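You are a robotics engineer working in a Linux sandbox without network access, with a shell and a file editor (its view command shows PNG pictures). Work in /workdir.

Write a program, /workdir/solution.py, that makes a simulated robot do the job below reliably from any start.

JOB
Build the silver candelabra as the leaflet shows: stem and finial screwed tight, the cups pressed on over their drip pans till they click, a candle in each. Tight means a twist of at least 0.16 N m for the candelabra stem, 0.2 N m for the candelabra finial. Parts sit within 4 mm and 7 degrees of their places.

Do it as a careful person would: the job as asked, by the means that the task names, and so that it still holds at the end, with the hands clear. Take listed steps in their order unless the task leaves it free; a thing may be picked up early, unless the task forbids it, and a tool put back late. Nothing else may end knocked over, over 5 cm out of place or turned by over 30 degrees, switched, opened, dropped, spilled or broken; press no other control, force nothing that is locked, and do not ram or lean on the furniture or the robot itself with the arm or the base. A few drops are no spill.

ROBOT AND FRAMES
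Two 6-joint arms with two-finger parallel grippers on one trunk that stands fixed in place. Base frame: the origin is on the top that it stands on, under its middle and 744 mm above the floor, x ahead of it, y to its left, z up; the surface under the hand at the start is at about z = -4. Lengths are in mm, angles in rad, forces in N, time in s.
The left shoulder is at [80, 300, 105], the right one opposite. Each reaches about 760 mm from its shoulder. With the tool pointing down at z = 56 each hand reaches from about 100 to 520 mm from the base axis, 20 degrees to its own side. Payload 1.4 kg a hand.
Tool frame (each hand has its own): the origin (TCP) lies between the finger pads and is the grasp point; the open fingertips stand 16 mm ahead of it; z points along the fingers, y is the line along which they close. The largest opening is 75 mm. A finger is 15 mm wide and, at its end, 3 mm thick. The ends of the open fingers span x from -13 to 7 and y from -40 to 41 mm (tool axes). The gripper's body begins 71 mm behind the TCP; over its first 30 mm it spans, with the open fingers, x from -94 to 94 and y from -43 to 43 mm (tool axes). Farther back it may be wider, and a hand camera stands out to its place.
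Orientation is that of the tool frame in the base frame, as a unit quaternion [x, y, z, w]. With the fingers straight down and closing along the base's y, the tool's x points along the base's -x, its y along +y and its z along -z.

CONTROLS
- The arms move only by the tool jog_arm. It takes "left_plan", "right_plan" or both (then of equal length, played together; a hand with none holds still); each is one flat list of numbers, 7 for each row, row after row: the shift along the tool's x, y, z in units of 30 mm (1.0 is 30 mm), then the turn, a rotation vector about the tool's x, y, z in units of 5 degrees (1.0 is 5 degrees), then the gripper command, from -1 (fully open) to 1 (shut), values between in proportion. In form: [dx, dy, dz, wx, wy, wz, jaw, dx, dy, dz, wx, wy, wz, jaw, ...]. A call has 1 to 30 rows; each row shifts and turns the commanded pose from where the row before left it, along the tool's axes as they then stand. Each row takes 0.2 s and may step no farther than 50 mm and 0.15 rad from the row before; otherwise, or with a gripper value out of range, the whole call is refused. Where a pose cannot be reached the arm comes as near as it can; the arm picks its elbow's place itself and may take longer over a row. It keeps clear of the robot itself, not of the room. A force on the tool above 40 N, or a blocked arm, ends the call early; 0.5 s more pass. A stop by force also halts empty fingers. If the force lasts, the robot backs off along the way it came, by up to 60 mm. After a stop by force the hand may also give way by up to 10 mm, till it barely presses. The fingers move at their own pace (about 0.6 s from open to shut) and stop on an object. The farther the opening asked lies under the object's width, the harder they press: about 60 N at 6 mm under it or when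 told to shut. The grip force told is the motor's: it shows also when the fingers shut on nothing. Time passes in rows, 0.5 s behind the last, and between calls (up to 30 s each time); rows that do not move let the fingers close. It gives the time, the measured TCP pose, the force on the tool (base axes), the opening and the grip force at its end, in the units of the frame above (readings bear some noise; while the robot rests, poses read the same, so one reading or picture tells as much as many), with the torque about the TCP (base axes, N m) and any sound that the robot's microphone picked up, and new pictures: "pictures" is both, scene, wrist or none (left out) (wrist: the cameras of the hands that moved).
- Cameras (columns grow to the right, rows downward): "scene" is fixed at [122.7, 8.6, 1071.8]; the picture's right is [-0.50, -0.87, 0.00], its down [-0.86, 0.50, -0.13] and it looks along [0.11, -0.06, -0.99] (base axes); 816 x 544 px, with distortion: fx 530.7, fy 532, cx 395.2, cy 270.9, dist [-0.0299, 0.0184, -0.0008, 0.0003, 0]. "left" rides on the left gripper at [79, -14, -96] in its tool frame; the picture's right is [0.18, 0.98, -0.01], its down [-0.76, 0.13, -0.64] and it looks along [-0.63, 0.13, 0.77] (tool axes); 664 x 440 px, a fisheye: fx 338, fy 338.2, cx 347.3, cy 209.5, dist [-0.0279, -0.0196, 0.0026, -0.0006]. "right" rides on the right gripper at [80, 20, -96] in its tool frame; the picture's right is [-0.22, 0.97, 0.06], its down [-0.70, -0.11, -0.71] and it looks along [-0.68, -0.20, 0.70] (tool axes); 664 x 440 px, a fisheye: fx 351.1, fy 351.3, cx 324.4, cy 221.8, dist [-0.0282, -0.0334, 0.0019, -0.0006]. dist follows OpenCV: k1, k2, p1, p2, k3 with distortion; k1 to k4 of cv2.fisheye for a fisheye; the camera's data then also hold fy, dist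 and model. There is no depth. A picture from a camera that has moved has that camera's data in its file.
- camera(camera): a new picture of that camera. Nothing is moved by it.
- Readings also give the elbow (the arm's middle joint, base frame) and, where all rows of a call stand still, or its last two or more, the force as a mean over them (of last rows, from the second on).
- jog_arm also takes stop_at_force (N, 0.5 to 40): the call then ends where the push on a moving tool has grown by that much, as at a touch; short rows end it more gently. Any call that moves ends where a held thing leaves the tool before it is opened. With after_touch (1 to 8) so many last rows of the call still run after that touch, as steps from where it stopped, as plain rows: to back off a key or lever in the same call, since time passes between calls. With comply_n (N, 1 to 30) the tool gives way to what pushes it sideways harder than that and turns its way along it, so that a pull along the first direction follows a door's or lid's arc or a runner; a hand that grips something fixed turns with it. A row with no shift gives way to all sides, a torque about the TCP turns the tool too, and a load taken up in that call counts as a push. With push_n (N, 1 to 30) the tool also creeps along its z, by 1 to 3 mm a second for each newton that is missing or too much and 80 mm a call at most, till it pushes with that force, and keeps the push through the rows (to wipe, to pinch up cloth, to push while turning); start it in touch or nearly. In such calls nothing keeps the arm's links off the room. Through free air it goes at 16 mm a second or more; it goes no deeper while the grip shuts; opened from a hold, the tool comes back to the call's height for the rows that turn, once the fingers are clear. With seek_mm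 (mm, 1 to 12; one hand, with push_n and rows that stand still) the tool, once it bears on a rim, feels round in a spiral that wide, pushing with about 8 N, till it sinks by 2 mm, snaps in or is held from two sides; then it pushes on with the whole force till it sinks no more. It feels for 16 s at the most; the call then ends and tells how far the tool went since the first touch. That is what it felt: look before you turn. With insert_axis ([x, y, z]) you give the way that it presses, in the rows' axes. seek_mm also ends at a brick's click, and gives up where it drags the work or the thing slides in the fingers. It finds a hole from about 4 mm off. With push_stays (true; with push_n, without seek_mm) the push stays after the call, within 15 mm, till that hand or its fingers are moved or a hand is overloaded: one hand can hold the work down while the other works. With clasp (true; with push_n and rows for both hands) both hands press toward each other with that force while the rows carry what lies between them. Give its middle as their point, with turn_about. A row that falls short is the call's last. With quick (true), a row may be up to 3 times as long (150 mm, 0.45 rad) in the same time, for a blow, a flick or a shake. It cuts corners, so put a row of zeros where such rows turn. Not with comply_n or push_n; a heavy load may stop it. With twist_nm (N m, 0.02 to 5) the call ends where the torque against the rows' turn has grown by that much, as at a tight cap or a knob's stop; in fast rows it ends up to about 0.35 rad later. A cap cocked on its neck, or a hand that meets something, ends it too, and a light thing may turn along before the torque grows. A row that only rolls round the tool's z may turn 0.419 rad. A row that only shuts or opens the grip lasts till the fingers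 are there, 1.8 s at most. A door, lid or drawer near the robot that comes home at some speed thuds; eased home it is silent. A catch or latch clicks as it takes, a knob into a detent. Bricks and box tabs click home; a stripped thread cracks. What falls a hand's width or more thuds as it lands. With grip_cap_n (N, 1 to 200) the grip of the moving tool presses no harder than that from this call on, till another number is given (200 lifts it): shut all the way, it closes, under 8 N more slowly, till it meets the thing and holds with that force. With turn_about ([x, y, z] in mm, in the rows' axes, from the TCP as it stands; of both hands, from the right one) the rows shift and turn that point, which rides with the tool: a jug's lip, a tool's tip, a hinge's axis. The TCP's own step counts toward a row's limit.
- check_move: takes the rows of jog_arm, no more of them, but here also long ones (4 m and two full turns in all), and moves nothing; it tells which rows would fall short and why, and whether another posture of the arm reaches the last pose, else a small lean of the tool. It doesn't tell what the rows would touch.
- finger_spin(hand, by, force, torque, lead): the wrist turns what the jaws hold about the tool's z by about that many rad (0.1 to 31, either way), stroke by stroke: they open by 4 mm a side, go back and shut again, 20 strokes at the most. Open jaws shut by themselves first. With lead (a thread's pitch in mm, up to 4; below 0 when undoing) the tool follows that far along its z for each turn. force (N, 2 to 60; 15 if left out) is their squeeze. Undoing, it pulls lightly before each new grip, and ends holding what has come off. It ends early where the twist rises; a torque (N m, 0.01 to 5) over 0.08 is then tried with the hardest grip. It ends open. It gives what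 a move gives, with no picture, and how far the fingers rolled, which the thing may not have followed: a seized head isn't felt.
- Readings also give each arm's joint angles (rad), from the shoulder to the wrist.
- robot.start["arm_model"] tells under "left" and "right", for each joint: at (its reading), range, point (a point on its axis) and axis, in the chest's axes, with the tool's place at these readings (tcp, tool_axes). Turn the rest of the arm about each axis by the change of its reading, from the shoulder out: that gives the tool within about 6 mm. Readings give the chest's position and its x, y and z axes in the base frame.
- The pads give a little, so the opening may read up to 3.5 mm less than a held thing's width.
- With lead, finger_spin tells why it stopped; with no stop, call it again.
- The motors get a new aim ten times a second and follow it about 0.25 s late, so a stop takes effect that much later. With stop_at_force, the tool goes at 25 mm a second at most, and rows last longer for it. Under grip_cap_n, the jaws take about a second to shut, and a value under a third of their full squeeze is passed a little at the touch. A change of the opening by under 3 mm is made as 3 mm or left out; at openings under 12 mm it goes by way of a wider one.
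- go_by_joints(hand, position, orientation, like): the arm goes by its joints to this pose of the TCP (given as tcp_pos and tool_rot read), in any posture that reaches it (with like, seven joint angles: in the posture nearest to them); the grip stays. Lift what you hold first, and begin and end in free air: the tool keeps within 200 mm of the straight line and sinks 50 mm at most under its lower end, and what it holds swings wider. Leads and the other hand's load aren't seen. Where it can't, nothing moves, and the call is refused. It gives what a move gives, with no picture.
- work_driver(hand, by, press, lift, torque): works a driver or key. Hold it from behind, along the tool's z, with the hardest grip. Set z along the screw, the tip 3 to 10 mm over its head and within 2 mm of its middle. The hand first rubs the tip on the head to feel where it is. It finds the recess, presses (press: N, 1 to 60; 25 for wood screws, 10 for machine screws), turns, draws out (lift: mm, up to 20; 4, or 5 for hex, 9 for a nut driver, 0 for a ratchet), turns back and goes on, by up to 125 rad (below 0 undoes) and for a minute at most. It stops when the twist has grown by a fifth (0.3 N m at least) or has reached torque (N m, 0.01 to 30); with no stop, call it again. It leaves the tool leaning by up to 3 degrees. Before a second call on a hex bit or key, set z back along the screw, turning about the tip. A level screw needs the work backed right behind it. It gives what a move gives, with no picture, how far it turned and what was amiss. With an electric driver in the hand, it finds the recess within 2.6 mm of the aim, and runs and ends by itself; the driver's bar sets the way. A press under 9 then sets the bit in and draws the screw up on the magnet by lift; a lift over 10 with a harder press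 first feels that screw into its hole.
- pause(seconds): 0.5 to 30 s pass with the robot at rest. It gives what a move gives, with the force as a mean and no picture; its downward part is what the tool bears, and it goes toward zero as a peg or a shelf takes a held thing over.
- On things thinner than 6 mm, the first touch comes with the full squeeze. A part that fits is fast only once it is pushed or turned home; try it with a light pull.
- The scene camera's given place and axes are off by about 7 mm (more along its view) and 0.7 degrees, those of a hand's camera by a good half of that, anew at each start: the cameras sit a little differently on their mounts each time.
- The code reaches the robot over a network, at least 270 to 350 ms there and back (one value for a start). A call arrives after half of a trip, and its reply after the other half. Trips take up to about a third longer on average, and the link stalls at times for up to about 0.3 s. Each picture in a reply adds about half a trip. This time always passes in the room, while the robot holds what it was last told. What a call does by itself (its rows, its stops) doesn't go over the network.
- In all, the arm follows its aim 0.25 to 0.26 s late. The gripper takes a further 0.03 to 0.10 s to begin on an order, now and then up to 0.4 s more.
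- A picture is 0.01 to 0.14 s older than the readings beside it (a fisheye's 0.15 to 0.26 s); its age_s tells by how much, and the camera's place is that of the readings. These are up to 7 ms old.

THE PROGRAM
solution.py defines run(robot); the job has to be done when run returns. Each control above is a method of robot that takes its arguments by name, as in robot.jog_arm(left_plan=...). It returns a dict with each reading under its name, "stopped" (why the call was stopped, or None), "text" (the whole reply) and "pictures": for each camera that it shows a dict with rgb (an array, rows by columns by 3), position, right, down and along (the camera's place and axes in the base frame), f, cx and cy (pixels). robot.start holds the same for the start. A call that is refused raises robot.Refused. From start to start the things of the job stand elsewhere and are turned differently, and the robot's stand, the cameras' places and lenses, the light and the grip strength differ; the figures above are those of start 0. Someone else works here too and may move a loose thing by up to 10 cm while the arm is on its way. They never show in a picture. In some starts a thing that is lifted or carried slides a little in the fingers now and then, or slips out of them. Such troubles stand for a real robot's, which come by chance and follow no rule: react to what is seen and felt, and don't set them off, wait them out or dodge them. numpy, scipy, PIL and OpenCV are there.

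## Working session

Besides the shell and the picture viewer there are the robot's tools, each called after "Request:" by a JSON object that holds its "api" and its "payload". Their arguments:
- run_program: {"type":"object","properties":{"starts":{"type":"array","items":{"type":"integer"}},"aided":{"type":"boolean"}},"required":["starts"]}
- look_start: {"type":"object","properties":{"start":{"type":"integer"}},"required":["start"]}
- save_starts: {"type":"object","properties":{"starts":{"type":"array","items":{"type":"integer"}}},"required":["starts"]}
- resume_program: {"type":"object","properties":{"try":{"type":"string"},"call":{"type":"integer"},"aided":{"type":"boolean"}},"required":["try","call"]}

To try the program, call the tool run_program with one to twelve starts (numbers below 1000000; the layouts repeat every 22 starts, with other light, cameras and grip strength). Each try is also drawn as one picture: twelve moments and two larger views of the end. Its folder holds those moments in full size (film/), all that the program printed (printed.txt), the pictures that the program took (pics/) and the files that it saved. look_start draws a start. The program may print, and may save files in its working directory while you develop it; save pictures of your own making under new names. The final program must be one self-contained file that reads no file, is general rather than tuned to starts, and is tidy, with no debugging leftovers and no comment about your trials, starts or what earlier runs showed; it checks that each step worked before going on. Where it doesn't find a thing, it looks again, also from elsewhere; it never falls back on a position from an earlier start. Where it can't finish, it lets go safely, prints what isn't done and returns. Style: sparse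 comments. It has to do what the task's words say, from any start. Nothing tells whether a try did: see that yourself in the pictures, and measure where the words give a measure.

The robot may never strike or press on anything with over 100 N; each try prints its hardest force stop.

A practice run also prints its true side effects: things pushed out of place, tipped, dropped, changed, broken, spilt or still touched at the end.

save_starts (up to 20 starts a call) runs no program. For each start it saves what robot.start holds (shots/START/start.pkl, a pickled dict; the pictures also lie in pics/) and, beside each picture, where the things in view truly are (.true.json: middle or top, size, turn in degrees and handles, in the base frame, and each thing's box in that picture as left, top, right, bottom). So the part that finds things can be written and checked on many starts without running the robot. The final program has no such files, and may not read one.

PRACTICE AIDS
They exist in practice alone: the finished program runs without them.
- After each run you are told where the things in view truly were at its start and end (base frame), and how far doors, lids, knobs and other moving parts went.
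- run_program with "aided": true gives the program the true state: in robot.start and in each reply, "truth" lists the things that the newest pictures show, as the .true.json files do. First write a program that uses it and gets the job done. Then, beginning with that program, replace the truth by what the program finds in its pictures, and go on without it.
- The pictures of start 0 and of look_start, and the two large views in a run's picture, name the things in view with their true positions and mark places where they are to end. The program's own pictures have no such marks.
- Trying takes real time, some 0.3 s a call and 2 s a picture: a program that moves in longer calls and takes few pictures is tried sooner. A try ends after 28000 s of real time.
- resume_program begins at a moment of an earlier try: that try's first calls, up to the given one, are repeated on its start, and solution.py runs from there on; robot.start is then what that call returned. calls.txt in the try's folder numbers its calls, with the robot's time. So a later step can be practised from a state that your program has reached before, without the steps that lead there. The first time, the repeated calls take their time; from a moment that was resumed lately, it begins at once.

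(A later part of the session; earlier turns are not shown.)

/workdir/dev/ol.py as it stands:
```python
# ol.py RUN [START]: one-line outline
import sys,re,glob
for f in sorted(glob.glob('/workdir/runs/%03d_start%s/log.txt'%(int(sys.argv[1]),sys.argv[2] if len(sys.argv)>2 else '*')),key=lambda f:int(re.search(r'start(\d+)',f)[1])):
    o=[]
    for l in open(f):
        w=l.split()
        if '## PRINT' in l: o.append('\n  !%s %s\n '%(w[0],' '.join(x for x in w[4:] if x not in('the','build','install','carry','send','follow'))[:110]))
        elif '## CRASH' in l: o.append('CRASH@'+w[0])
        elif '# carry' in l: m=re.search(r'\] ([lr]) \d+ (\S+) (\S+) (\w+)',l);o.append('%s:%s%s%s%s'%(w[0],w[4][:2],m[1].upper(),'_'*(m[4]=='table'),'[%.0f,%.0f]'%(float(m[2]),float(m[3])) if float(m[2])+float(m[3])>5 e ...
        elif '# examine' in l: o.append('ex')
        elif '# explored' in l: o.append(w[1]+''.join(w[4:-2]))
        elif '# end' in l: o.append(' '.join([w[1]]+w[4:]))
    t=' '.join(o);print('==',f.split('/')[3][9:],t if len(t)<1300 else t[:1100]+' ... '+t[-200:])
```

```bash
cd /workdir; ls; ls runs | tail -20; cat dev/xv.py; cat dev/final.sh; cat dev/build.sh
```

```text
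dev
pics
runs
shots
solution.py
src
start0
tools_truth.py
044_start301
044_start302
044_start303
044_start304
044_start305
044_start306
044_start307
045_start328
045_start350
045_start372
045_start394
045_start416
045_start438
045_start460
045_start482
045_start504
045_start526
045_start548
045_start570
dry
# far arm of layout 20: variants
STOP=lambda k,B:Spy.fails>=5 or Spy.now>800
def mr(s,kind):
    if not hasattr(s,'var'):
        s.var=int(np.asarray(s.arms[0].robot.start['pictures']['left']['rgb']).sum())%3;note('# VARIANT',s.var);n0=GRASPS['arm'].proper.sum()
        if s.var!=1: GRASPS['arm'].cost[n0+560:n0+1120]+=4
        if s.var!=0: Room.grounding=lambda self,tools,width:np.clip((8+width/2-self.distance(apply(tools,12.5*UP),40,self.fixtures))/5,0,1)
    o=[p for p in s.room.parts if p.kind=='arm' and p.centre[0]>600 and p.centre[1]<-500]
    if not o: raise SystemExit
    p=o[0];picks=s.pick_costs(p)
    if not p.examined: s.examine(p)
    elif picks.min()<4 or not s.unblock(p,picks.min()): s.set_aside(p,picks)
    return True
Builder.make_room=mr;Builder.weigh_site=lambda s:None
cd /workdir; cat src/*.py | grep -v 'self\.report(' > solution.py; python3 -c "import runpy;runpy.run_path('solution.py')"; wc solution.py
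cd /workdir; cat src/*.py dev/hook.py $(for f in $@; do echo dev/$f.py; done) > solution.py; python3 -c "import runpy;runpy.run_path('solution.py')"
```

```bash
cd /workdir; export OMP_NUM_THREADS=1; grep VARIANT runs/045*/log.txt; python3 dev/ol.py 045 | cut -c1-220 | head -200
```

```text
runs/045_start328/log.txt:115 t289 # VARIANT 1
runs/045_start350/log.txt:103 t224 # VARIANT 0
runs/045_start372/log.txt:127 t330 # VARIANT 2
runs/045_start394/log.txt:103 t227 # VARIANT 0
runs/045_start416/log.txt:109 t268 # VARIANT 2
runs/045_start438/log.txt:129 t323 # VARIANT 2
runs/045_start460/log.txt:109 t271 # VARIANT 1
runs/045_start482/log.txt:103 t227 # VARIANT 1
runs/045_start504/log.txt:109 t268 # VARIANT 1
runs/045_start526/log.txt:115 t287 # VARIANT 1
runs/045_start548/log.txt:116 t289 # VARIANT 1
runs/045_start570/log.txt:122 t310 # VARIANT 1
== 328 t289{} ex 
  !124 arm is gone mr examine
  ex 143:arR_[8,2] t405 real 649 busy 328 cpu 71 mem 376
== 350 t224{} ex 
  !112 arm is gone mr examine
  ex 130:arR_[12,8] 
  !142 arm is gone mr set_aside pick take_hold
  ex 162:arR_[21,8] 
  !173 arm is gone mr set_aside pick take_hold
  ex 195:arR_[7,8] 
  !206 arm is gone mr set_aside pick take_hold
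  ex 231:arR_[7,8] 
  !242 arm is gone mr set_aside pick take_hold
  t608 real 799 busy 463 cpu 90 mem 371
== 372 t330{} ex 138:arR_[9,10] t406 real 654 busy 327 cpu 75 mem 377
== 394 t227{} ex 112:arR_ 
  !115 arm is gone mr set_aside pick take_hold
  ex 133:arR_[15,21] 
  !144 arm is gone mr set_aside pick take_hold
  ex 163:arR_[17,7] 
  !174 arm is gone mr set_aside pick take_hold
  ex 193:arR_[12,8] 
  !204 arm is gone mr set_aside pick take_hold
  ex 228:arR_[14,3] t615 real 837 busy 495 cpu 93 mem 380
== 416 t268{} ex 118:arR_[9,10] 
  !130 arm is gone mr set_aside pick take_hold
  ex 149:arR_[6,7] t395 real 630 busy 318 cpu 70 mem 380
== 438 t323{} ex 139:arR_[9,10] t391 real 645 busy 324 cpu 74 mem 373
== 460 t271{} ex 118:arR_[16,10] 
  !130 arm is gone mr set_aside pick take_hold
  ex 148:arR_[8,8] 
  !159 arm is gone mr set_aside pick take_hold
  ex 177:arR_[7,8] 
  !187 arm is gone mr set_aside pick take_hold
  ex 205:arR_[8,8] 
  !216 arm is gone mr set_aside pick take_hold
  ex 235:arR_[10,8] 
  !247 arm is gone mr set_aside pick take_hold
  t601 real 799 busy 468 cpu 92 mem 374
== 482 t227{} t227 real 444 busy 184 cpu 58 mem 376
== 504 t268{} ex 118:arR_[17,16] 
  !129 arm is gone mr set_aside pick take_hold
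  ex 148:arR_[5,9] 
  !159 arm is gone mr set_aside pick take_hold
  ex 185:arR_[6,8] 
  !195 arm is gone mr set_aside pick take_hold
  ex 220:arR_[7,8] 
  !231 arm is gone mr set_aside pick take_hold
  ex 250:arR_[8,7] 
  !260 arm is gone mr set_aside pick take_hold
  t1067 real 1183 busy 792 cpu 156 mem 374
== 526 t287{} ex 124:arR_[9,2] 
  !136 arm is gone mr set_aside pick take_hold
  ex 155:arR_[13,25] 
  !166 arm is gone mr set_aside pick take_hold
  ex 184:arR_[25,inf] 
  !195 arm is gone mr set_aside pick take_hold
  ex 214:arR_[20,24] 
  !225 arm is gone mr set_aside pick take_hold
  ex 251:arR_[28,16] 
  !262 arm is gone mr set_aside pick take_hold
  t674 real 870 busy 515 cpu 113 mem 377
== 548 t289{} ex 125:arR_[8,10] 
  !136 arm is gone mr set_aside pick take_hold
  ex 154:arR_[5,7] t442 real 682 busy 356 cpu 79 mem 370
== 570 t310{} ex 131:arR_[8,10] 
  !141 arm is gone mr set_aside pick check_hold
  ex 160:arR_[5,8] 
  !170 arm is gone mr set_aside pick take_hold
  ex 190:arR_[10,9] t505 real 734 busy 409 cpu 82 mem 374
```

```bash
cd /workdir; cat src/26_grasps.py; grep -n "grounding" -A6 src/50_room.py | head -60; wc -l src/*.py
```

```text
WEIGHT = {"foot": 20, "stem": 3.6, "hub": 1.3, "finial": 1.6, "arm": 0.8, "pan": 0.4, "cup": 0.7, "candle": 0.25}
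BALANCE = {"stem": (0, 0, 45), "finial": (0, 0, 31), "arm": (42, 0, 10)}


class Part:
    seat, fast, merit, examined, moves, tries = None, False, 0.0, False, 0, 0

    def __init__(self, kind, pose, shape=None):
        self.kind, self.shape, self.weight = kind, shape or SHAPES[kind], WEIGHT.get(kind)
        self.pose, self.balance = pose, np.array(BALANCE.get(kind, self.shape.centre), float)
        self.placed = kind == "foot"

    @property
    def pose(self):
        return self.body[1]

    @pose.setter
    def pose(self, pose):
        self.body, self.centre, skin = (self.shape, pose), apply(pose, self.shape.centre), apply(pose, self.shape.sparse)
        self.top, self.breadth = skin[:, 2].max() + 3, norm((skin - self.centre)[:, :2]).max() + 3


# ---------------------------------------------------------------- ways to take hold

def across(lean, sink=None):
    """The tool gripping a rod that runs up the z axis, leaning so many degrees from straight above.

    The fingertips pass the rod's middle by sink mm."""
    R = about(1, lean * DEG) @ FLIP
    if sink is None:
        return frame(R) @ frame(p=(1, 0, -7))
    corner = R @ np.array([[7.5, 0, 16], [-6, 0, 16]]).T
    side = np.sign(lean)
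    return frame(R, (-side * (sink + (side * corner[0]).min()), 0, -(R @ [0, 0, 16 - sink])[2]))


class Grasps:
    """Tool poses in the part's frame, by kind of hold and by the part's symmetry.

    Makeshift holds serve only to get a part out of a tight spot."""

    def __init__(self, holds, makeshift, turns, force=200, spare=9):
        poses, self.width, self.cost = (np.array(a) for a in zip(*holds, *makeshift))
        self.poses = frame(about(2, np.arange(turns) * 2 * np.pi / turns)) @ poses[:, None]
        self.proper, self.force = np.arange(len(poses)) < len(holds), force
        self.opening = np.minimum(self.width + 2 * np.where(self.proper, spare, 5), 75)


def round_holds(height, width, leans, sink=None):
    return [(shifted(across(s * lean, sink if lean > 48 else None), height * UP), width, (lean / 60) ** 2)
            for lean in leans for s in (-1, 1)]


def pinches(*spots, sinks=(3.5, 7)):
    """Holds by the fingertips from all round. A spot is a middle, the turn of the closing line, a width and a cost."""
    return [(frame(R @ about(1, spin * DEG), middle) @ frame(p=(0, 0, sink - 16)), width, cost + 3 / sink)
            for middle, R, width, cost in spots for spin in range(0, 360, 9) for sink in sinks]


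def waists(*spots, **options):
    return pinches(*[(height * UP, np.eye(3), width, cost) for height, width, cost in spots], **options)


def arm_holds():
    holds = []
    for x, z, slope, cost in ((30, 9.9, -52, 0), (37, 1.3, -51, 0.1), (49, -7, -17, 0.4), (62, -6.6, 22, 0.8), (71, -0.3, 56, 1.2)):
        station = frame(about(1, (90 - slope) * DEG), (x, 0, z))
        for roll, lean, sink in itertools.product((0, 45, 78, 90, 102, 135), (60, 75, 90, 105, 120), (3.5, 5.5)):
            for half, s in itertools.product((0, 180), (-1, 1)):
                pose = station @ frame(about(2, (roll + half) * DEG)) @ across(s * lean, sink)
                holds.append((pose, 7.2, cost + 0.4 * (5.5 - sink) + 0.3 * abs(lean - 90) / 30))
    return holds


def arm_pinches():
    """The square plug is best taken by its faces. The last holds take the arch deep between the fingers."""
    stations = ((0, -11, 0), (1, 11.5, 13), (7, 19.7, 52), (14, 22.3, 100), (34, 5, 141), (49, -7, 107), (62, -6.6, 68),
                (ARM_SPAN, 9, 0), (ARM_SPAN, 33, 0))
    spots = [((x, 0, z), about(1, slope * DEG) @ about(2, s * roll * DEG), 7.2, 1 + 4 * (x == 0) * np.sin(2 * roll * DEG) ** 2)
             for x, z, slope in stations for roll in (10, 40, 65, 90, 115, 140, 170) for s in (-1, 1)]
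    return pinches(*spots, sinks=(3,)) + pinches(*[((14, 0, 22.3), about(2, turn), 7.2, 4) for turn in (0, np.pi)], sinks=(11,))


def pan_holds():
    return [(pose, width, cost + fee) for height, fee in ((8.5, 0), (12.5, 1.5))
            for pose, width, cost in round_holds(height, 52, (5, 12, 19, 26, 33, 40))]


def end_to_end(length):
    return [(frame(about(0, s * np.pi / 2), length / 2 * UP) @ frame(p=-7 * UP), length, 2) for s in (-1, 1)]


LEANS = (20, 30, 40, 53, 57, 61, 66, 72, 80, 90)
GRASPS = {
    "stem": Grasps(round_holds(45, 28.4, LEANS, 11), waists((40, 28.4, 0.2), (50, 28.4, 0.2), (59, 28.4, 2), (72, 24, 3), (20, 29, 3)), 24),
    "hub": Grasps(round_holds(13, 55.6, (5, 15, 25, 35, 45)),
                  waists((14, 55.6, 0)) + pinches(((21, 0, 13), np.eye(3), 14.8, 1)), 4),
    "finial": Grasps(round_holds(40, 26, LEANS, 10), waists((39, 26, 0), (7, 22, 1.5)), 24),
    "arm": Grasps(arm_holds(), arm_pinches(), 1, spare=6),
    "pan": Grasps(pan_holds(), waists((8.5, 52, 0)), 24, force=25, spare=7),
    "cup": Grasps(round_holds(29, 27, LEANS, 10), waists((26, 27, 0), sinks=(0.7, 3.5, 7)) + end_to_end(38), 24),
    "candle": Grasps(round_holds(62, 20, LEANS, 7), waists((30, 20, 0.3), (55, 20, 0), (76, 20, 0.3)), 24, force=15),
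}
DEEP = np.arange(-80, 0)
115:    def grounding(self, tools, width):
116-        """1 where the spot that the fingers take lies on something, down to 0 where it is well in the air."""
117-        return np.clip((12 + width / 2 - self.distance(apply(tools, 12.5 * UP), 40, self.fixtures)) / 8, 0, 1)
118-
119-    def sight(self, point, eyes, parts):
120-        """The least room along the lines from the point to the eyes."""
121-        return self.distance(point + (eyes - point)[:, None] * np.linspace(0.1, 0.8, 12)[:, None], 20, parts).min(1)
--
251:    grounding = room.grounding(tool, grasps.width[0]) if lies(pose) else np.zeros(tool.shape[:2])
252:    tool[..., :3, 3] += wedge(tool) * (wedging * grounding)[..., None]
253-    height = lowest(tool, opening[:, None]) - room.table
254-    at = (tool[..., 2, 2] < 0.2) & (height > -3)
255-    Q, cost = np.zeros((3, *at.shape, 6)), np.full(at.shape, np.inf)
256-    Q[:, at] = arm.inverse(np.stack([tool[at], tool[at] @ BACK, shifted(tool[at], lift)]))
257-    roll = abs(tool[at][:, 2, 1]) * lies(pose)
258-    cost[at] = strain(Q[:, at], margin).max(0)
259:    cost[at] += ((roll / 0.35) ** 2 + 100 * np.maximum(roll - 0.75, 0)) * np.maximum(grounding[at] ** 3, 0.35)
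260-    if roughly:
261-        return cost + crowding(height)
262-    others = [p for p in room.parts if p is not part and norm(p.centre - pose[:3, 3]) < 450]
263-    for q, parts in ((Q[0], others + itself), (Q[1], others), (Q[2], others)):
264-        places = np.argwhere(cost < HOPELESS)
265-        for start in range(0, len(places), 100):
   113 src/00_head.py
    71 src/10_arm.py
   156 src/20_shapes.py
    40 src/25_parts.py
   104 src/26_grasps.py
   113 src/28_view.py
   108 src/30_fit.py
   186 src/40_robot.py
   286 src/50_room.py
   109 src/55_calibration.py
   203 src/56_ground.py
   206 src/58_search.py
   404 src/70_hands.py
   425 src/80_joining.py
   423 src/90_planning.py
  2947 total
```

```bash
cd /workdir; cat src/90_planning.py
```

```text
# ---------------------------------------------------------------- planning

HOSTS = {"stem": "foot", "hub": "stem", "finial": "hub", "arm": "hub", "pan": "arm", "cup": "arm", "candle": "cup"}
STAGE = {kind: k for k, kind in enumerate(["foot", *HOSTS])}
STEADY = {"arm": [80, -80], "cup": [0, 77], "pan": [0], "candle": [0]}


def seats_for(kind, parts, hub_turn=0.0):
    """The seats for that kind, each with the part that sits in it."""
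    turns = np.arange(4) * np.pi / 2 if kind == "arm" else [hub_turn * (kind == "hub")]
    seats = [Seat(kind, host, turn) for host in parts if host.placed and host.kind == HOSTS[kind] for turn in turns]
    return [(seat, next((p for p in parts if p.kind == kind and norm(seat.miss(p.pose) * [1, 1, 0.4]) < 14), None)) for seat in seats]


def steady(kind):
    """Some of the poses in which a part can be left lying or standing."""
    poses = resting(kind)[0]
    angles = np.round(np.arctan2(poses[:, 2, 1], poses[:, 2, 2]) / DEG)
    return np.vstack([poses[angles == a][::max(1, (angles == a).sum() // 12)] for a in STEADY.get(kind, RESTS[kind])])


def effort(costs):
    """Awkward holds count more than in proportion."""
    return costs + 2 * np.maximum(costs - 4, 0)


@functools.cache
def passing(giver, kind, hold):
    """For each hold of the giving hand, the cost of passing the part to that hold of the other."""
    grasps = GRASPS[kind]
    return np.float32(passing_cost(giver, grasps.poses, grasps.poses[hold, 0], grasps.width[hold]).min(1))


class Stops:
    """Poses to set a part down in on its way. Their costs are rough till they come into question."""

    def __init__(self, room, part, poses, fees, wanted):
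        self.room, self.part, self.poses, self.fees, self.wanted = room, part, poses, fees, wanted
        self.costs, self.exact = None, np.zeros(len(poses), bool)

    def cost(self, pose, roughly):
        return np.float32([hold_costs(self.room, arm, self.part, pose, 30 * UP, self.wanted, roughly=roughly).min(-1) for arm in self.room.arms])

    def best(self, source, goal):
        """The cost by way of the best stop, its pose, and the cost of each hold there."""
        if self.costs is None:
            self.costs = np.array([self.cost(pose, True) for pose in self.poses])
        while True:
            there, onward = ((effort(self.costs) + end[:, self.wanted]).min((1, 2)) for end in (source, goal))
            total = there + np.minimum(onward, HOPELESS) + self.fees
            k = total.argmin()
            if self.exact[k]:
                costs = np.full(source.shape, np.inf)
                costs[:, self.wanted] = self.costs[k]
                return total[k], self.poses[k], costs
            self.costs[k], self.exact[k] = self.cost(self.poses[k], False), True


class Builder(Fitter):
    def __init__(self, robot):
        super().__init__(robot)
        self.grudges = {kind: np.zeros((2, len(g.cost))) for kind, g in GRASPS.items()}
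        self.hub_turn, self.lane, self.sites = 0.0, [], []

    def looking_ahead(self, kind):
        """The room as it will be once all parts of that kind are on."""
        parts = self.built()
        for stage in list(HOSTS)[:STAGE[kind]]:
            parts += [seat.ghost() for seat, sitter in seats_for(stage, parts, self.hub_turn) if sitter is None]
        return self.room.imagining(parts + [p for p in self.room.parts if STAGE[p.kind] > STAGE[kind] and not p.placed])

    def pick_costs(self, part):
        grasps = GRASPS[part.kind]
        costs = np.array([hold_costs(self.room, arm, part, part.pose, lift_for(part) * UP) for arm in self.arms])
        others = [p for p in self.room.parts if p is not part]
        for arm, cost in zip(self.arms, costs):
            eyes = apply(part.pose @ grasps.poses[cost < np.inf] @ BACK, arm.mount[:3, 3])
            hidden = np.clip((6 - self.room.sight(part.centre + 6 * UP, eyes, others)) / 4, 0, 3)
            cost[cost < np.inf] += hidden + 5 * np.maximum(0.45 - unit(eyes - part.centre)[:, 2], 0) * lies(part.pose)
        return costs + (np.where(grasps.proper, 0.3, 1) * grasps.cost + self.grudges[part.kind])[..., None]

    def seat_costs(self, seat, part, wanted=True):
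        grasps = GRASPS[seat.kind]
        costs, wanted = np.full((2, len(grasps.cost)), np.inf), grasps.proper & wanted
        for arm, row in zip(self.arms, costs):
            cost = hold_costs(self.room, arm, part, seat.pose, seat.lift, wanted, margin=0.09)
            cost[cost < np.inf] += self.awkwardness(arm, seat, seat.pose @ grasps.poses[wanted][cost < np.inf])
            row[wanted] = (cost + cost ** 2 / 4).min(-1)
        return costs + 0.7 * grasps.cost

    def outlook(self, hub_turn):
        """How hard the seats will be to reach with the hub turned like that."""
        @functools.cache
        def arm_cost(k, *beside):
            with self.room.imagining([p for p in self.room.parts if p not in arms] + [arms[j] for j in beside]):
                return min(self.seat_costs(arms[k].seat, arms[k], abs(GRASPS["arm"].poses[:, 0, 1, 1]) < 0.1).min(), HOPELESS)

        self.hub_turn = hub_turn
        with self.looking_ahead("arm"):
            arms = [p for p in self.built() if p.kind == "arm"]
            total = min(sum(arm_cost(k, *sorted(j for j in order[:n] if (j - k) % 2)) for n, k in enumerate(order))
                        for order in itertools.permutations(range(4)))
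        for kind in ("hub", "pan", "cup", "candle"):
            with self.looking_ahead(kind):
                total += sum(min(self.seat_costs(p.seat, p).min(), HOPELESS) for p in self.built() if p.kind == kind)
        return total

    def space(self, parts):
        """For each map cell, how far it is to the table's rim, a fixed thing or one of those parts."""
        taken = footprint(parts + self.room.fixtures, 2) | ~grown(self.ground.top, -50)
        return ndimage.distance_transform_edt(~(taken | np.kron(self.room.heights > 0, np.ones((4, 4), bool)))) * STEP

    def free_spots(self, part):
        """Spots of the table that have room for the part, each with a fee."""
        cells, space = table_grid(STEP, self.room.table), self.space([p for p in self.room.parts if p is not part])
        away = np.min([norm((cells - point)[..., :2]) for point in [self.built()[0].centre, *self.lane]], 0)
        reaches = [norm((cells - arm.base)[..., :2]) for arm in self.arms]
        fee = (np.maximum(part.shape.radius + 45 - np.minimum(space, away - 95), 0) / 25) ** 2 + (away / 450) ** 2
        fee += np.maximum(100 - cells[..., 0], 0) / 40 + np.maximum(170 - norm(cells), 0) / 25
        spots = []
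        for reach in reaches * 3 + [np.maximum(*reaches)] * 3:
            cell = np.unravel_index(np.argmin(fee + ((reach - 340) / 130) ** 2), fee.shape)
            spots.append((DETOUR + fee[cell], cells[cell]))
            fee[norm(cells - cells[cell]) < 70] += 20
        return spots

    def stops(self, part, ends):
        poses, fees = zip(*[(shifted(rest, spot), fee) for fee, spot in self.free_spots(part) for rest in steady(part.kind)])
        return Stops(self.room, part, poses, np.array(fees), np.unique([np.argsort(end, axis=1)[:, :40] for end in ends]))

    def in_lane(self, lane):
        return [p for p in self.room.parts if not p.placed and norm((apply(p.pose, p.shape.sparse) - lane[:, None])[..., :2]).min() < 76]

    def find_lane(self, worth):
        """A straight way over the table to where the seats cost less than that to reach."""
        home, space, options = self.built()[0].centre, self.space([]), [(worth, [])]
        for length, turn in itertools.product((70, 120, 180), range(-90, 91, 15)):
            shift = length * about(2, turn * DEG)[0]
            lane = np.linspace(home, home + shift, 9)[1:]
            if space[map_cell(lane)].min() > min(space[map_cell(home)], 78):
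                self.shift_all(frame(p=shift))
                cost = min(map(self.outlook, np.arange(3) * np.pi / 6)) + 200 / (space[map_cell(lane[-1])] - 50)
                self.shift_all(frame(p=-shift))
                options.append((cost + DETOUR * len(self.in_lane(lane)) + self.room.rng.random(), lane))
        return min(options, key=first)[1]

    def weigh_site(self):
        """Chooses the hub's turn for where the foot stands, and a lane to move it along if that is a bad spot."""
        home, turns = self.built()[0].centre, np.arange(9) * np.pi / 18
        if not self.sites or norm(home - self.sites[-1]) > 20:
            costs = np.array([self.outlook(turn) for turn in turns])
            costs = costs ** 0.8 * (np.roll(costs, 1) * np.roll(costs, -1)) ** 0.1
            self.lane = self.find_lane(costs.min() + 9) if costs.min() > 14.5 + 9 * len(self.sites) else []
            self.hub_turn = turns[costs.argmin()]
            self.sites.append(home)

    def shift_foot(self):
        """Clears the lane, or moves the foot along it."""
        for part in self.in_lane(self.lane):
            if part.moves < 3 and (picks := self.pick_costs(part)).min() < 12:
                return self.set_aside(part, picks)
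        self.drag(self.lane[-1])
        self.inspect()

    def carry(self, part, picks, place, costs):
        """Takes the part to a seat or to a pose on the table."""
        if tray := self.rack_catching(part):
            return (arm := self.pry(part, tray)) and self.set_down(arm)
        grasps = GRASPS[part.kind]
        total = effort(picks) + np.minimum(costs, HOPELESS)[..., None]
        if total.min() == np.inf:
            raise Stuck(f"no hand can move the {part.kind}")
        side, *grasp = np.unravel_index(total.argmin(), total.shape)
        alike = np.exp(-4 * ((grasps.poses[:, 0] - grasps.poses[grasp[0], 0])[:, :3, :3] ** 2).sum((1, 2)))
        self.grudges[part.kind][side] += 0.3 + alike
        arm, expected = self.arms[side], costs[side, grasp[0]]
        self.pick(arm, part, tuple(grasp))
        if isinstance(place, Seat):
            self.insert(self.better_hand(arm, place), place, expected)
        else:
            self.set_down(arm, place)
        self.grudges[part.kind][:] = 0

    def better_hand(self, arm, seat):
        """Passes the held part to the other hand if that makes it easier to seat. Returns the hand that has it."""
        cost = self.turn_for(arm, seat.pose, seat.lift, functools.partial(self.awkwardness, arm, seat))
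        if cost > DETOUR:
            other, *meeting = self.meeting(arm, self.seat_costs(seat, arm.part)[self.arms.index(arm.other)])
            if other < min(cost + cost ** 2 / 4, 15 + 3 * arm.part.moves):
                self.hand_over(arm, *meeting)
                return arm.other
        return arm

    def or_passed(self, kind, goal):
        """The cost of each hold, if the part may also be passed to the other hand."""
        return np.minimum(goal, [np.min([passing(arm, kind, k) + costs[k] + 1.5 for k in np.argsort(costs)[:16]], 0)
                                 for arm, costs in zip(self.arms, goal[::-1])])

    def set_down(self, arm, *poses):
        """Puts the held part down in that pose, or else as best it can."""
        def best(options):
            return min([(fee + drop / 3 + self.turn_for(arm, shifted(pose, drop * UP)), shifted(pose, drop * UP))
                        for fee, pose in options for drop in (0, 6, 14)], key=first, default=(np.inf, None))

        arm.correct(-arm.correction)
        part, (cost, pose) = arm.part, best([(0, pose) for pose in poses])
        if cost > 14:
            spots = [(fee + 2 * self.room.rng.random(), spot) for fee, spot in self.free_spots(part)]
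            rests = [(fee, shifted(rest, spot)) for fee, spot in spots for rest in steady(part.kind)]
            rests.sort(key=lambda rest: rest[0] + self.turn_for(arm, shifted(rest[1], 6 * UP), roughly=True))
            hanging = [(fee + 8, shifted(lying(part.shape, about(2, heading(spot - arm.base)) @ FLIP @ arm.hold[:3, :3]), spot))
                       for fee, spot in spots]
            pose = best(rests[:15] + hanging)[1]
        self.turn_for(arm, pose)
        self.put_down(arm, pose)

    def set_aside(self, part, picks):
        """Takes the part to a free spot where it is easy to get at."""
        ends = [effort(picks).min(-1), np.where([GRASPS[part.kind].proper] * 2, GRASPS[part.kind].cost, np.inf)]
        self.carry(part, picks, *self.stops(part, ends).best(*ends)[1:])

    def make_room(self, kind):
        """Moves a part away that would be hard to get at under the growing candelabra. Tells if it did."""
        for part in self.room.parts:
            if not part.placed and STAGE[part.kind] >= STAGE[kind] + (NEEDED[kind] == 1) and norm(part.centre - self.built()[0].centre) < 260:
                with self.looking_ahead(part.kind):
                    later = self.pick_costs(part).min()
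                if later > 4 + 4 * part.moves ** 2 and (picks := self.pick_costs(part)).min() < min(later - 3, 8):
                    self.set_aside(part, picks)
                    return True
        return False

    def unblock(self, part, cost):
        """Moves a neighbour away that keeps the hand from the part. Tells if it did."""
        near = [p for p in self.room.parts if p is not part and not p.placed and norm(p.centre - part.centre) < 220]
        near, options = sorted(near, key=lambda p: norm(p.centre - part.centre) - p.top)[:5], []
        for group in [*itertools.combinations(near, 1), *itertools.combinations(near, 2)]:
            with self.room.imagining([p for p in self.room.parts if p not in group]):
                options.append((self.pick_costs(part).min() + DETOUR * len(group), group))
        for total, group in sorted(options, key=first)[:4]:
            picks, other = min(((self.pick_costs(p), p) for p in group), key=lambda o: o[0].min())
            if total + picks.min() < min(cost, 60) - 4 * other.moves ** 2:
                self.set_aside(other, picks)
                return True
        return False

    def next_move(self, kind):
        """The first step of the easiest way to seat all parts of that kind: a part, its next place, the costs there."""
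        seats, sitters = zip(*seats_for(kind, self.room.parts, self.hub_turn))
        sources = {p: effort(self.pick_costs(p)).min(-1) for p in self.room.parts if p.kind == kind and not p.placed}
        every, others = frozenset(range(len(seats))), [p for p in self.room.parts if p.kind != kind]

        @functools.cache
        def goal(k, filled):
            with self.room.imagining(others + [seats[j].ghost() for j in filled]):
                return self.or_passed(kind, self.seat_costs(seats[k], seats[k].ghost()))

        @functools.cache
        def way(part, k, filled):
            source, end = sources[part], goal(k, filled)
            direct = ((source + end).min(), seats[k], end)
            if direct[0] <= DETOUR + source.min() + end.min():
                return direct
            cost, *stop = stops.best(source, end)
            return min(direct, (cost + 2 * part.moves ** 2, *stop), key=first)

        @functools.cache
        def plan(loose, filled):
            options = []
            for k in every - filled if loose else ():
                for part in {sitters[k]} & loose or loose:
                    cost, *place = way(part, k, filled)
                    rest = plan(loose - {part}, filled | {k})[0]
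                    hard = np.clip(sources[part].min() - 3, 0, 99)
                    options.append((min(cost, 999) * (1 + len(loose) / 50) + hard * len(loose) + rest, part, *place))
            return min(options, key=first, default=(0,))

        taken = frozenset(k for k in every if sitters[k] and sitters[k].placed)
        ends = [*sources.values(), *(goal(k, filled - {k}) for k in every for filled in (taken, every))]
        stops = self.stops(next(iter(sources)) if len(sources) == 1 else seats[0].ghost(), ends)
        return plan(frozenset(sources), taken)[1:]

    def install(self, kind):
        part, place, costs = self.next_move(kind)
        picks = self.pick_costs(part)
        if not part.examined and (picks.min() > 2 or part.merit < 1.15):
            self.examine(part)
        elif picks.min() < 4 or not self.unblock(part, picks.min()):
            self.carry(part, picks, place, costs)

    def inspect(self):
        """Finds the candelabra again, and gives up the parts that are no longer on it."""
        built = self.built()
        views = self.peek(np.mean([p.centre for p in built], 0), 3, 260, 0.6)
        if self.refit(views, freedom([4, 4, 0.5], [0, 0, 6 * (len(built) > 2)])) < 0.15:
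            foot, away = built[0], norm(table_grid(STEP, 0)[..., :2] - built[0].centre[:2])
            views += self.peek(foot.centre, 3, 300)
            for found in sum(Chart(self.ground, views).search({"foot": 1}, self.room.fixtures, np.float32(away > 190)), [])[:1]:
                self.shift_all(frame(p=(found.centre - foot.centre) * [1, 1, 0]))
            self.refit(views, freedom([2, 2, 0.5], [0, 0, 20 * (len(built) > 2)]))
        for part in built[1:]:
            if part in self.room.parts and not (self.shows(views, part) or self.shows(self.close_ups(part.seat), part)):
                self.room.parts = [p for p in self.room.parts if p not in [part, *self.resting_on(part)]]
        for kind in HOSTS:
            for seat, sitter in seats_for(kind, self.room.parts, self.hub_turn):
                if sitter is None and self.missing()[kind] and self.look_into(seat, views).merit > 0.85:
                    part = self.look_into(seat, self.close_ups(seat))
                    self.room.parts += [part] * int(part.merit > 1.1)
                    if part.merit > 1.1 and seat.holds(part.pose):
                        seat.take(part)

    def shows(self, views, part):
        return fit(views, *part.body, freedom(1.5, 1.5), self.neighbours(part))[1] > 0.6 * PLAIN[part.kind]

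    def close_ups(self, seat):
        views = self.peek(seat.mouth, 3, 180, 0.6)
        return self.anchor(views, seat) or views

    def look_into(self, seat, views):
        """The likeliest way for a lost part to have stayed in or on its seat."""
        chart, rng, options = Chart(self.ground, []), self.room.rng, []
        chart.views = views
        for spread in np.linspace(0, 1, 18):
            turn = rotation(spread * rng.normal(0, [0.25, 0.25, 0.4]))
            shift = spread * np.r_[rng.normal(0, 9, 2) * (seat.kind == "cup"), rng.uniform(0, seat.depth)]
            options.append(Part(seat.kind, seat.pose @ shifted(turned(np.eye(4), turn, seat.tip), shift)))
            options[-1].merit = chart.merit(options[-1], self.built()) - spread / 10
        return max(options, key=lambda part: part.merit)

    def next_kind(self):
        return next((kind for kind in HOSTS if sum(p.kind == kind for p in self.built()) < self.wanted[kind]), None)

    def do_without(self, kind):
        """Gives up the parts of that kind that are not on yet, and all that would rest on them."""
        for later in list(STAGE)[STAGE[kind]:]:
            self.wanted[later] = sum(p.kind == kind for p in self.built())

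    def slack(self, next_kind):
        """A part that sits but is not fast. If the top has turned back, the finial tightens both threads again."""
        for part in self.built():
            if part.kind in ("stem", "finial", "cup") and not part.fast and part.tries < 5:
                return part
            if part.kind == "finial" and next_kind in ("arm", "pan") and self.turned_back > 12 * DEG:
                return part

    def recover(self, trouble):
        if isinstance(trouble, Lost) and not trouble.part.placed and trouble.part in self.room.parts:
            self.room.parts.remove(trouble.part)
            self.doubt += 0.12 * (norm(table_grid(STEP, self.room.table + 15) - trouble.where) < 30)
        for arm in self.arms:
            if not arm.aim_known:
                arm.settle()
            if arm.part is None and self.room.clearance(arm, arm.joints()[None], arm.opening)[0] < 2:
                with contextlib.suppress(Blocked):
                    self.let_go(arm)
        for arm in self.arms:
            if arm.part is not None:
                self.park(arm.other)
                with contextlib.suppress(Blocked):
                    arm.follow(arm.line(shifted(arm.pose(), 25 * UP), 6))
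                self.set_down(arm)
        if not isinstance(trouble, Lost) or trouble.part.placed or trouble.where[2] > self.room.table + 70:
            self.inspect()
        if any(self.missing().values()):
            self.find_again(trouble.where if isinstance(trouble, Lost) else self.built()[0].centre)

    def build(self):
        self.explore()
        if self.missing()["foot"]:
            raise Stuck("the foot is not to be found")
        trouble, failures, sought = None, 0, []
        for _ in range(150):
            try:
                if trouble:
                    self.recover(trouble)
                trouble, kind = None, self.next_kind()
                slack = self.slack(kind)
                if kind in ("stem", "hub"):
                    self.weigh_site()
                if slack:
                    (self.press_again if slack.kind == "cup" else self.screw)(slack)
                elif kind == "hub" and len(self.lane):
                    self.shift_foot()
                elif kind is None:
                    self.inspect()
                    if self.next_kind() is None:
                        return
                elif all(p.placed for p in self.room.parts if p.kind == kind):
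                    sought.append(kind)
                    if sought.count(kind) > 3:
                        self.do_without(kind)
                    raise Failed(f"the next {kind} is not to be found")
                elif not self.make_room(kind):
                    self.install(kind)
            except (Failed, ValueError, self.arms[0].robot.Refused) as error:
                print(error)
                trouble, failures = error, failures + 1
            if failures > 30:
                break
        raise Stuck("too much has gone wrong")

    def withdraw(self):
        for arm in self.arms:
                if arm.part is not None:
                    self.set_down(arm)
        for arm in self.arms * 2:
                self.park(arm)


def run(robot):
    builder = Builder(robot)
    try:
        builder.build()
    except Exception as error:
        print(f"Stopped, as {error}.")
    builder.withdraw()
    done = [p.kind for p in builder.built() if p.fast or p.kind not in ("stem", "finial", "cup")]
    left = [f"{count - done.count(kind)} {kind}" for kind, count in NEEDED.items() if done.count(kind) < count]
    print(f"Not done: {', '.join(left)}." if left else "The candelabra is built.")
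```

```bash
cd /workdir; export OMP_NUM_THREADS=1; cat dev/lg.sh; tail -45 runs/045_start482/log.txt | cut -c1-250
```

```text
# lg.sh RUN START FROM TO [grep -v pattern]
awk -v a=$3 -v b=$4 '$1>=a && $1<=b' /workdir/runs/$(printf %03d $1)_start$2*/log.txt | sed -E 's/ t[0-9]+ +/ /; s/ +/ /g; s/\[ /[/g; s/ \]/]/g; s/\.([] ])/\1/g; s/candelabra //; s/\.0,/,/g' | grep -Ev "${5:-zzz}" | cut -c1-130
103 t227    search | arm[ 613 -641]0.9 arm[ 613 -640]0.9 arm[ 664 -631]0.9 arm[ 419 -734]0.8 cup[ 609 -219]0.7
103 t227 # explored {} table -4.4
103 t227 # VARIANT 1
103 t227 # end real 444 busy 184 cpu 58 mem 376
```

```bash
cd /workdir; cat src/58_search.py
```

```text
# ---------------------------------------------------------------- finding the parts

NEEDED = {"foot": 1, "candle": 4, "pan": 4, "hub": 1, "stem": 1, "arm": 4, "finial": 1, "cup": 4}
PLAIN = {"foot": 0.26, "candle": 0.38, "pan": 0.3, "hub": 0.18, "stem": 0.17, "arm": 0.2, "finial": 0.17, "cup": 0.18}
RESTS = {"foot": [0], "candle": [0, 90], "pan": [0, 180], "hub": [0], "stem": [0, 94], "arm": [0, 80, 100, -80, -100],
         "finial": [0, 87], "cup": [0, 77, 97, 180]}
END_FOR_END = turned(np.eye(4), about(1, np.pi), np.array([35, 0, 7]))
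LEVELS = np.array([8, 15, 23, 34, 60])
PIXEL, TILE, SLIDE = 1.25, 44, 26
SHIFTS = np.stack(np.meshgrid(*[np.arange(-22, 23, 2)] * 2, np.arange(-3, 19, 3), indexing="ij"), -1)


def lying(shape, R):
    """The pose, so turned, in which the shape touches the plane z = 0 with its middle over the origin."""
    return frame(R, -(R @ shape.centre) * [1, 1, 0] - (R[..., 2, :] @ shape.skin.T).min(-1)[..., None] * UP)


def core(kind):
    """Points well within a part's outline."""
    return SHAPES[kind].sparse * (1 if kind == "arm" else np.array([0.7, 0.7, 1]))


@functools.cache
def resting(kind):
    """The poses in which a part can rest over the origin, and the map cells that its bulk covers in each."""
    shape, poses = SHAPES[kind], []
    for angle in RESTS[kind]:
        count = 9 if kind == "hub" else int(shape.radius) if angle % 180 or kind == "arm" else 1
        R = about(2, np.arange(count) * 2 * np.pi / (36 if kind == "hub" else count)) @ about(0, angle * DEG)
        poses += list(lying(shape, R))
    bulk = core(kind)[np.linspace(0, len(shape.sparse) - 1, 40).astype(int)]
    return np.array(poses), np.round(apply(np.array(poses), bulk)[..., :2] / STEP).astype(int)


@functools.lru_cache(3000)
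def outline(kind, direction):
    shape = SHAPES[kind]
    P, T, w = shape.edges(shape.centre + 350 * unit(direction), 2)
    some = np.linspace(0, len(P) - 1, min(len(P), 90)).astype(int)
    return np.float32([P[some], P[some] + T[some]]), np.float32(w[some] / w[some].sum())


class Glimpse:
    """A view's edges around a point, sorted by direction, so that outlines can be slid over them."""

    def __init__(self, view, centre):
        self.eye, self.centre, self.half = view.eye, centre, 68 + SLIDE
        z = unit(centre - view.eye)
        x = unit(np.cross(view.pose[:3, 1], z))
        self.axes, steps = np.array([x, np.cross(z, x), z]), np.arange(-self.half, self.half + 1)[:, None] * PIXEL
        uv, flat = view.project(centre + steps * x + steps[:, None] * self.axes[1]), copy.copy(view)
        flat.rgb, flat.valid, flat.edges = sample(view.rgb, uv), sample(view.usable(), uv), None
        energy, a, b, _ = np.moveaxis(flat.tensor(), -1, 0)
        layers = []
        for angle in np.arange(8) * np.pi / 8:
            aligned = a * np.float32(np.cos(2 * angle)) + b * np.float32(np.sin(2 * angle))
            g, step = (np.maximum(energy + aligned, 0) / 2) ** 0.75, np.round([np.sin(angle), np.cos(angle)]).astype(int)
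            peak = (g >= np.roll(g, step, (0, 1))) & (g >= np.roll(g, -step, (0, 1)))
            layer = cv2.dilate(peak * np.clip(aligned / (energy + 1e-9), 0, 1) ** 3 * g / (g + 0.7), None)
            layers.append(blur(layer, 0.8) - 0.7 * blur(layer, 5))
        self.windows = np.lib.stride_tricks.sliding_window_view(np.array(layers), (2 * SLIDE + 1,) * 2, (1, 2))
        self.shifts = np.clip(self.pixels(centre + SHIFTS).round().astype(int) + SLIDE, 0, 2 * SLIDE) @ [1, 2 * SLIDE + 1]

    def pixels(self, P):
        X = (P - self.eye) @ self.axes.T
        return X[..., :2] / X[..., 2:] * (norm(self.centre - self.eye) / PIXEL)

    def support(self, kind, pose):
        """How well the part's outline meets edges, for each of the shifts."""
        ends, w = outline(kind, tuple(np.round(-7 * self.axes[2] @ pose[:3, :3])))
        at, ahead = self.pixels(apply(pose, ends))
        direction = (np.round(heading(ahead - at) * 8 / np.pi).astype(int) + 4) % 8
        u, v = np.clip(at.round().astype(int) + self.half - SLIDE, 0, 2 * (self.half - SLIDE)).T
        return (w @ self.windows[direction, v, u].reshape(len(w), -1))[self.shifts]


def guesses(views, table, maps, tiles, kinds):
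    """For each kind, likely poses with their support, best first."""
    found, reach = {kind: [] for kind in kinds}, len(SHIFTS) // 2
    windows = np.lib.stride_tricks.sliding_window_view(np.pad(maps, [(60, 60), (60, 60), (0, 0)]), SHIFTS.shape[:2], (0, 1))
    for rank, cell in enumerate(tiles):
        origin, glimpses = np.r_[from_map(cell), table], None
        for kind in kinds:
            (poses, bulk), best = resting(kind), []
            rows, cols = np.moveaxis(bulk + cell + 60 - reach, -1, 0)
            cover = windows[rows, cols, int(kind == "candle")].mean(1)
            tops = cover.max((1, 2))
            for k in np.argsort(-tops)[:min(60, (tops > 0.75).sum())]:
                glimpses = glimpses or [Glimpse(v, origin + 20 * UP) for v in best_views(views, origin + 15 * UP, 4)]
                pose = shifted(poses[k], origin)
                score = sum((g.support(kind, pose) for g in glimpses), 0 * SHIFTS[..., 0]) / (len(glimpses) + 1)
                score += 0.5 * np.minimum(cover[k, ..., None] - 0.9, 0) - rank / 4000
                best.append((score.max(), shifted(pose, SHIFTS.reshape(-1, 3)[score.argmax()])))
            found[kind] += sorted(best, key=lambda b: -b[0])[:2]
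    return {kind: sorted(found[kind], key=lambda b: -b[0]) for kind in kinds}


def peaks(image, least, count):
    """Map cells whose tiles cover the highest parts of the image."""
    image, cells, half = image.copy(), [], TILE // STEP // 2
    while len(cells) < count and image.max() > least:
        cells.append(np.array(np.unravel_index(image.argmax(), image.shape)))
        i, j = np.maximum(cells[-1], half)
        image[i - half:i + half + 1, j - half:j + half + 1] = 0
    return cells


def gaps(part, other):
    return other.shape.distance(apply(inv(other.pose) @ part.pose, part.shape.sparse))


def lustre(view, P):
    """Polished silver shows more edges than what is around it, and is bright somewhere. Under 0 it is doubtful."""
    uv, energy, light = view.project(P[None]), view.tensor()[..., 0], tones(view)[..., 0]
    busy, around = energy / (energy + norm(P[0] - view.eye) / 135), view.valid > 0
    shine = np.percentile(sample(light, uv), 97) - np.median(light[around])
    return 2.4 * (sample(busy, uv).mean() - busy[around].mean() - 0.32) + 2.5 * min(shine + 0.12, 0)


def pallor(view, P):
    """A pan is bright and has no colour. Under 0 it is doubtful."""
    light, red, _ = sample(tones(view), view.project(P[None]))[0].T
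    return min(np.percentile(light, 90) - 5.2, 0) + 3 * min(0.07 - abs(np.median(red)), 0)


def overlap(part, others):
    """Whether the part would lie within one of the others."""
    return any(np.clip(2 - gaps(a, b), 0, 6).mean() > 0.4 for p in others for a, b in ((part, p), (p, part))
               if norm(p.centre - part.centre) < p.shape.radius + part.shape.radius)


class Chart:
    """Views of the table, and what they agree on at each height over it."""

    def __init__(self, ground, views, bodies=()):
        self.ground, self.views, self.bodies = ground, [], bodies
        self.sums = np.zeros((len(LEVELS), *ground.top.shape, 4), np.float32)
        for view in views:
            self.add(view)

    def add(self, view):
        self.views.append(view)
        things = self.ground.things(view, self.bodies)
        for total, z in zip(self.sums, LEVELS):
            flat, w = flatten(view, things, self.ground.table + z)
            total += flat * w[..., None]

    def maps(self):
        best = 0
        for total in self.sums:
            best = np.maximum(best, total[..., :3] / (total[..., 3:] - total[..., 1:2] * np.float32([0.8, 0, 0.8]) + 0.05))
        return best

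    def merit(self, part, others):
        """Fits the part to the views; from about 1 on it is plainly there."""
        near = [v.around(part.centre, part.shape.radius + 35) for v in best_views(self.views, part.centre, 5)]
        others = [p for p in others if gaps(part, p).min() < 60 or p.placed]
        bodies = [p.body for p in others]
        part.pose, score = fit(near, *part.body, freedom(3, 7), bodies, stages=(2.0, 1.2, 0.9, 0.8), thin=2)
        P = apply(part.pose, part.shape.sparse)
        inner = apply(part.pose, core(part.kind))
        shown = [(v, inner[(sample(v.valid, v.project(inner[None]))[0] > 0) & ~concealed(P, v.eye, bodies)]) for v in near]
        counts = [len(points) for _, points in shown]
        if sum(counts) == 0:
            return 0.0
        looks = pallor if part.kind == "pan" else lustre
        silver = sum(len(points) * looks(v, points) for v, points in shown if len(points)) / sum(counts)
        bonus = 0 if part.kind in ("foot", "candle") else min(silver, 0.22)
        gap = np.min([P[:, 2] - self.ground.table] + [gaps(part, p) for p in others])
        racked = part.kind in ("candle", "arm", "pan") and tilt(part.pose) < 0.3
        misfit = max(gap - 5, 0 if racked else -3 - gap, 0)
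        return score / PLAIN[part.kind] * min(1, sum(counts) / len(P) / 2.4) ** 0.5 + bonus - 0.08 * misfit

    def glints(self, known, doubt):
        """Where silver may lie that is not known yet."""
        taken = footprint([p for p in known if p not in self.ground.trays + self.ground.mats], 10)
        return blur(self.maps()[..., ::2].sum(-1) / 1.8 * ~taken, 3) - doubt

    def search(self, wanted, known, doubt, count=100):
        """Finds up to so many parts of each kind, large ones first. Also returns the near misses."""
        found, unsure, maps = [], [], self.maps()
        there = np.clip((np.dstack([maps[..., ::2].max(-1), maps[..., 1]]) - 0.14) / 0.22, 0, 1)
        for kinds in (["foot"], ["candle"], ["pan", "hub", "stem", "arm", "finial", "cup"]):
            promise = (blur(there[..., 0], 16) - 0.5 * blur(there[..., 0], 45) - doubt - footprint(known, 50) if kinds == ["foot"] else
                       blur(maps[..., 1], 2) - doubt if kinds == ["candle"] else self.glints(known + found, doubt))
            tiles = peaks(promise, 0.14, count if len(kinds) > 1 else 25)
            for kind, options in guesses(self.views, self.ground.table, there, tiles, [k for k in kinds if wanted.get(k)]).items():
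                tried = []
                for k, part in enumerate(Part(kind, pose) for _, pose in options):
                    if any(norm(apply(part.pose - pose, part.shape.box)).max() < 5 for _, pose in options[:k]):
                        continue
                    sure = [p for p in known + found if p.kind in NEEDED] + [p for merit, p in tried if merit > 1.25]
                    if len(tried) < 5 * wanted[kind] + 6 and not overlap(part, sure):
                        merit = self.merit(part, known + found)
                        if kind == "arm" and 0.6 < merit < 1.3:
                            twin = Part(kind, part.pose @ END_FOR_END)
                            merit, part = max((merit, part), (self.merit(twin, known + found), twin), key=first)
                        tried.append((merit * (1 - doubt[map_cell(part.centre)] / 2), part))
                for merit, part in sorted(tried, key=lambda t: -t[0]):
                    part.merit = merit
                    if merit > 0.7 and not overlap(part, [p for p in known + found if p.kind in NEEDED]):
                        enough = sum(p.kind == kind for p in found) == wanted[kind]
                        (found if merit > 1 and not enough else unsure).append(part)
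        return found, unsure
```

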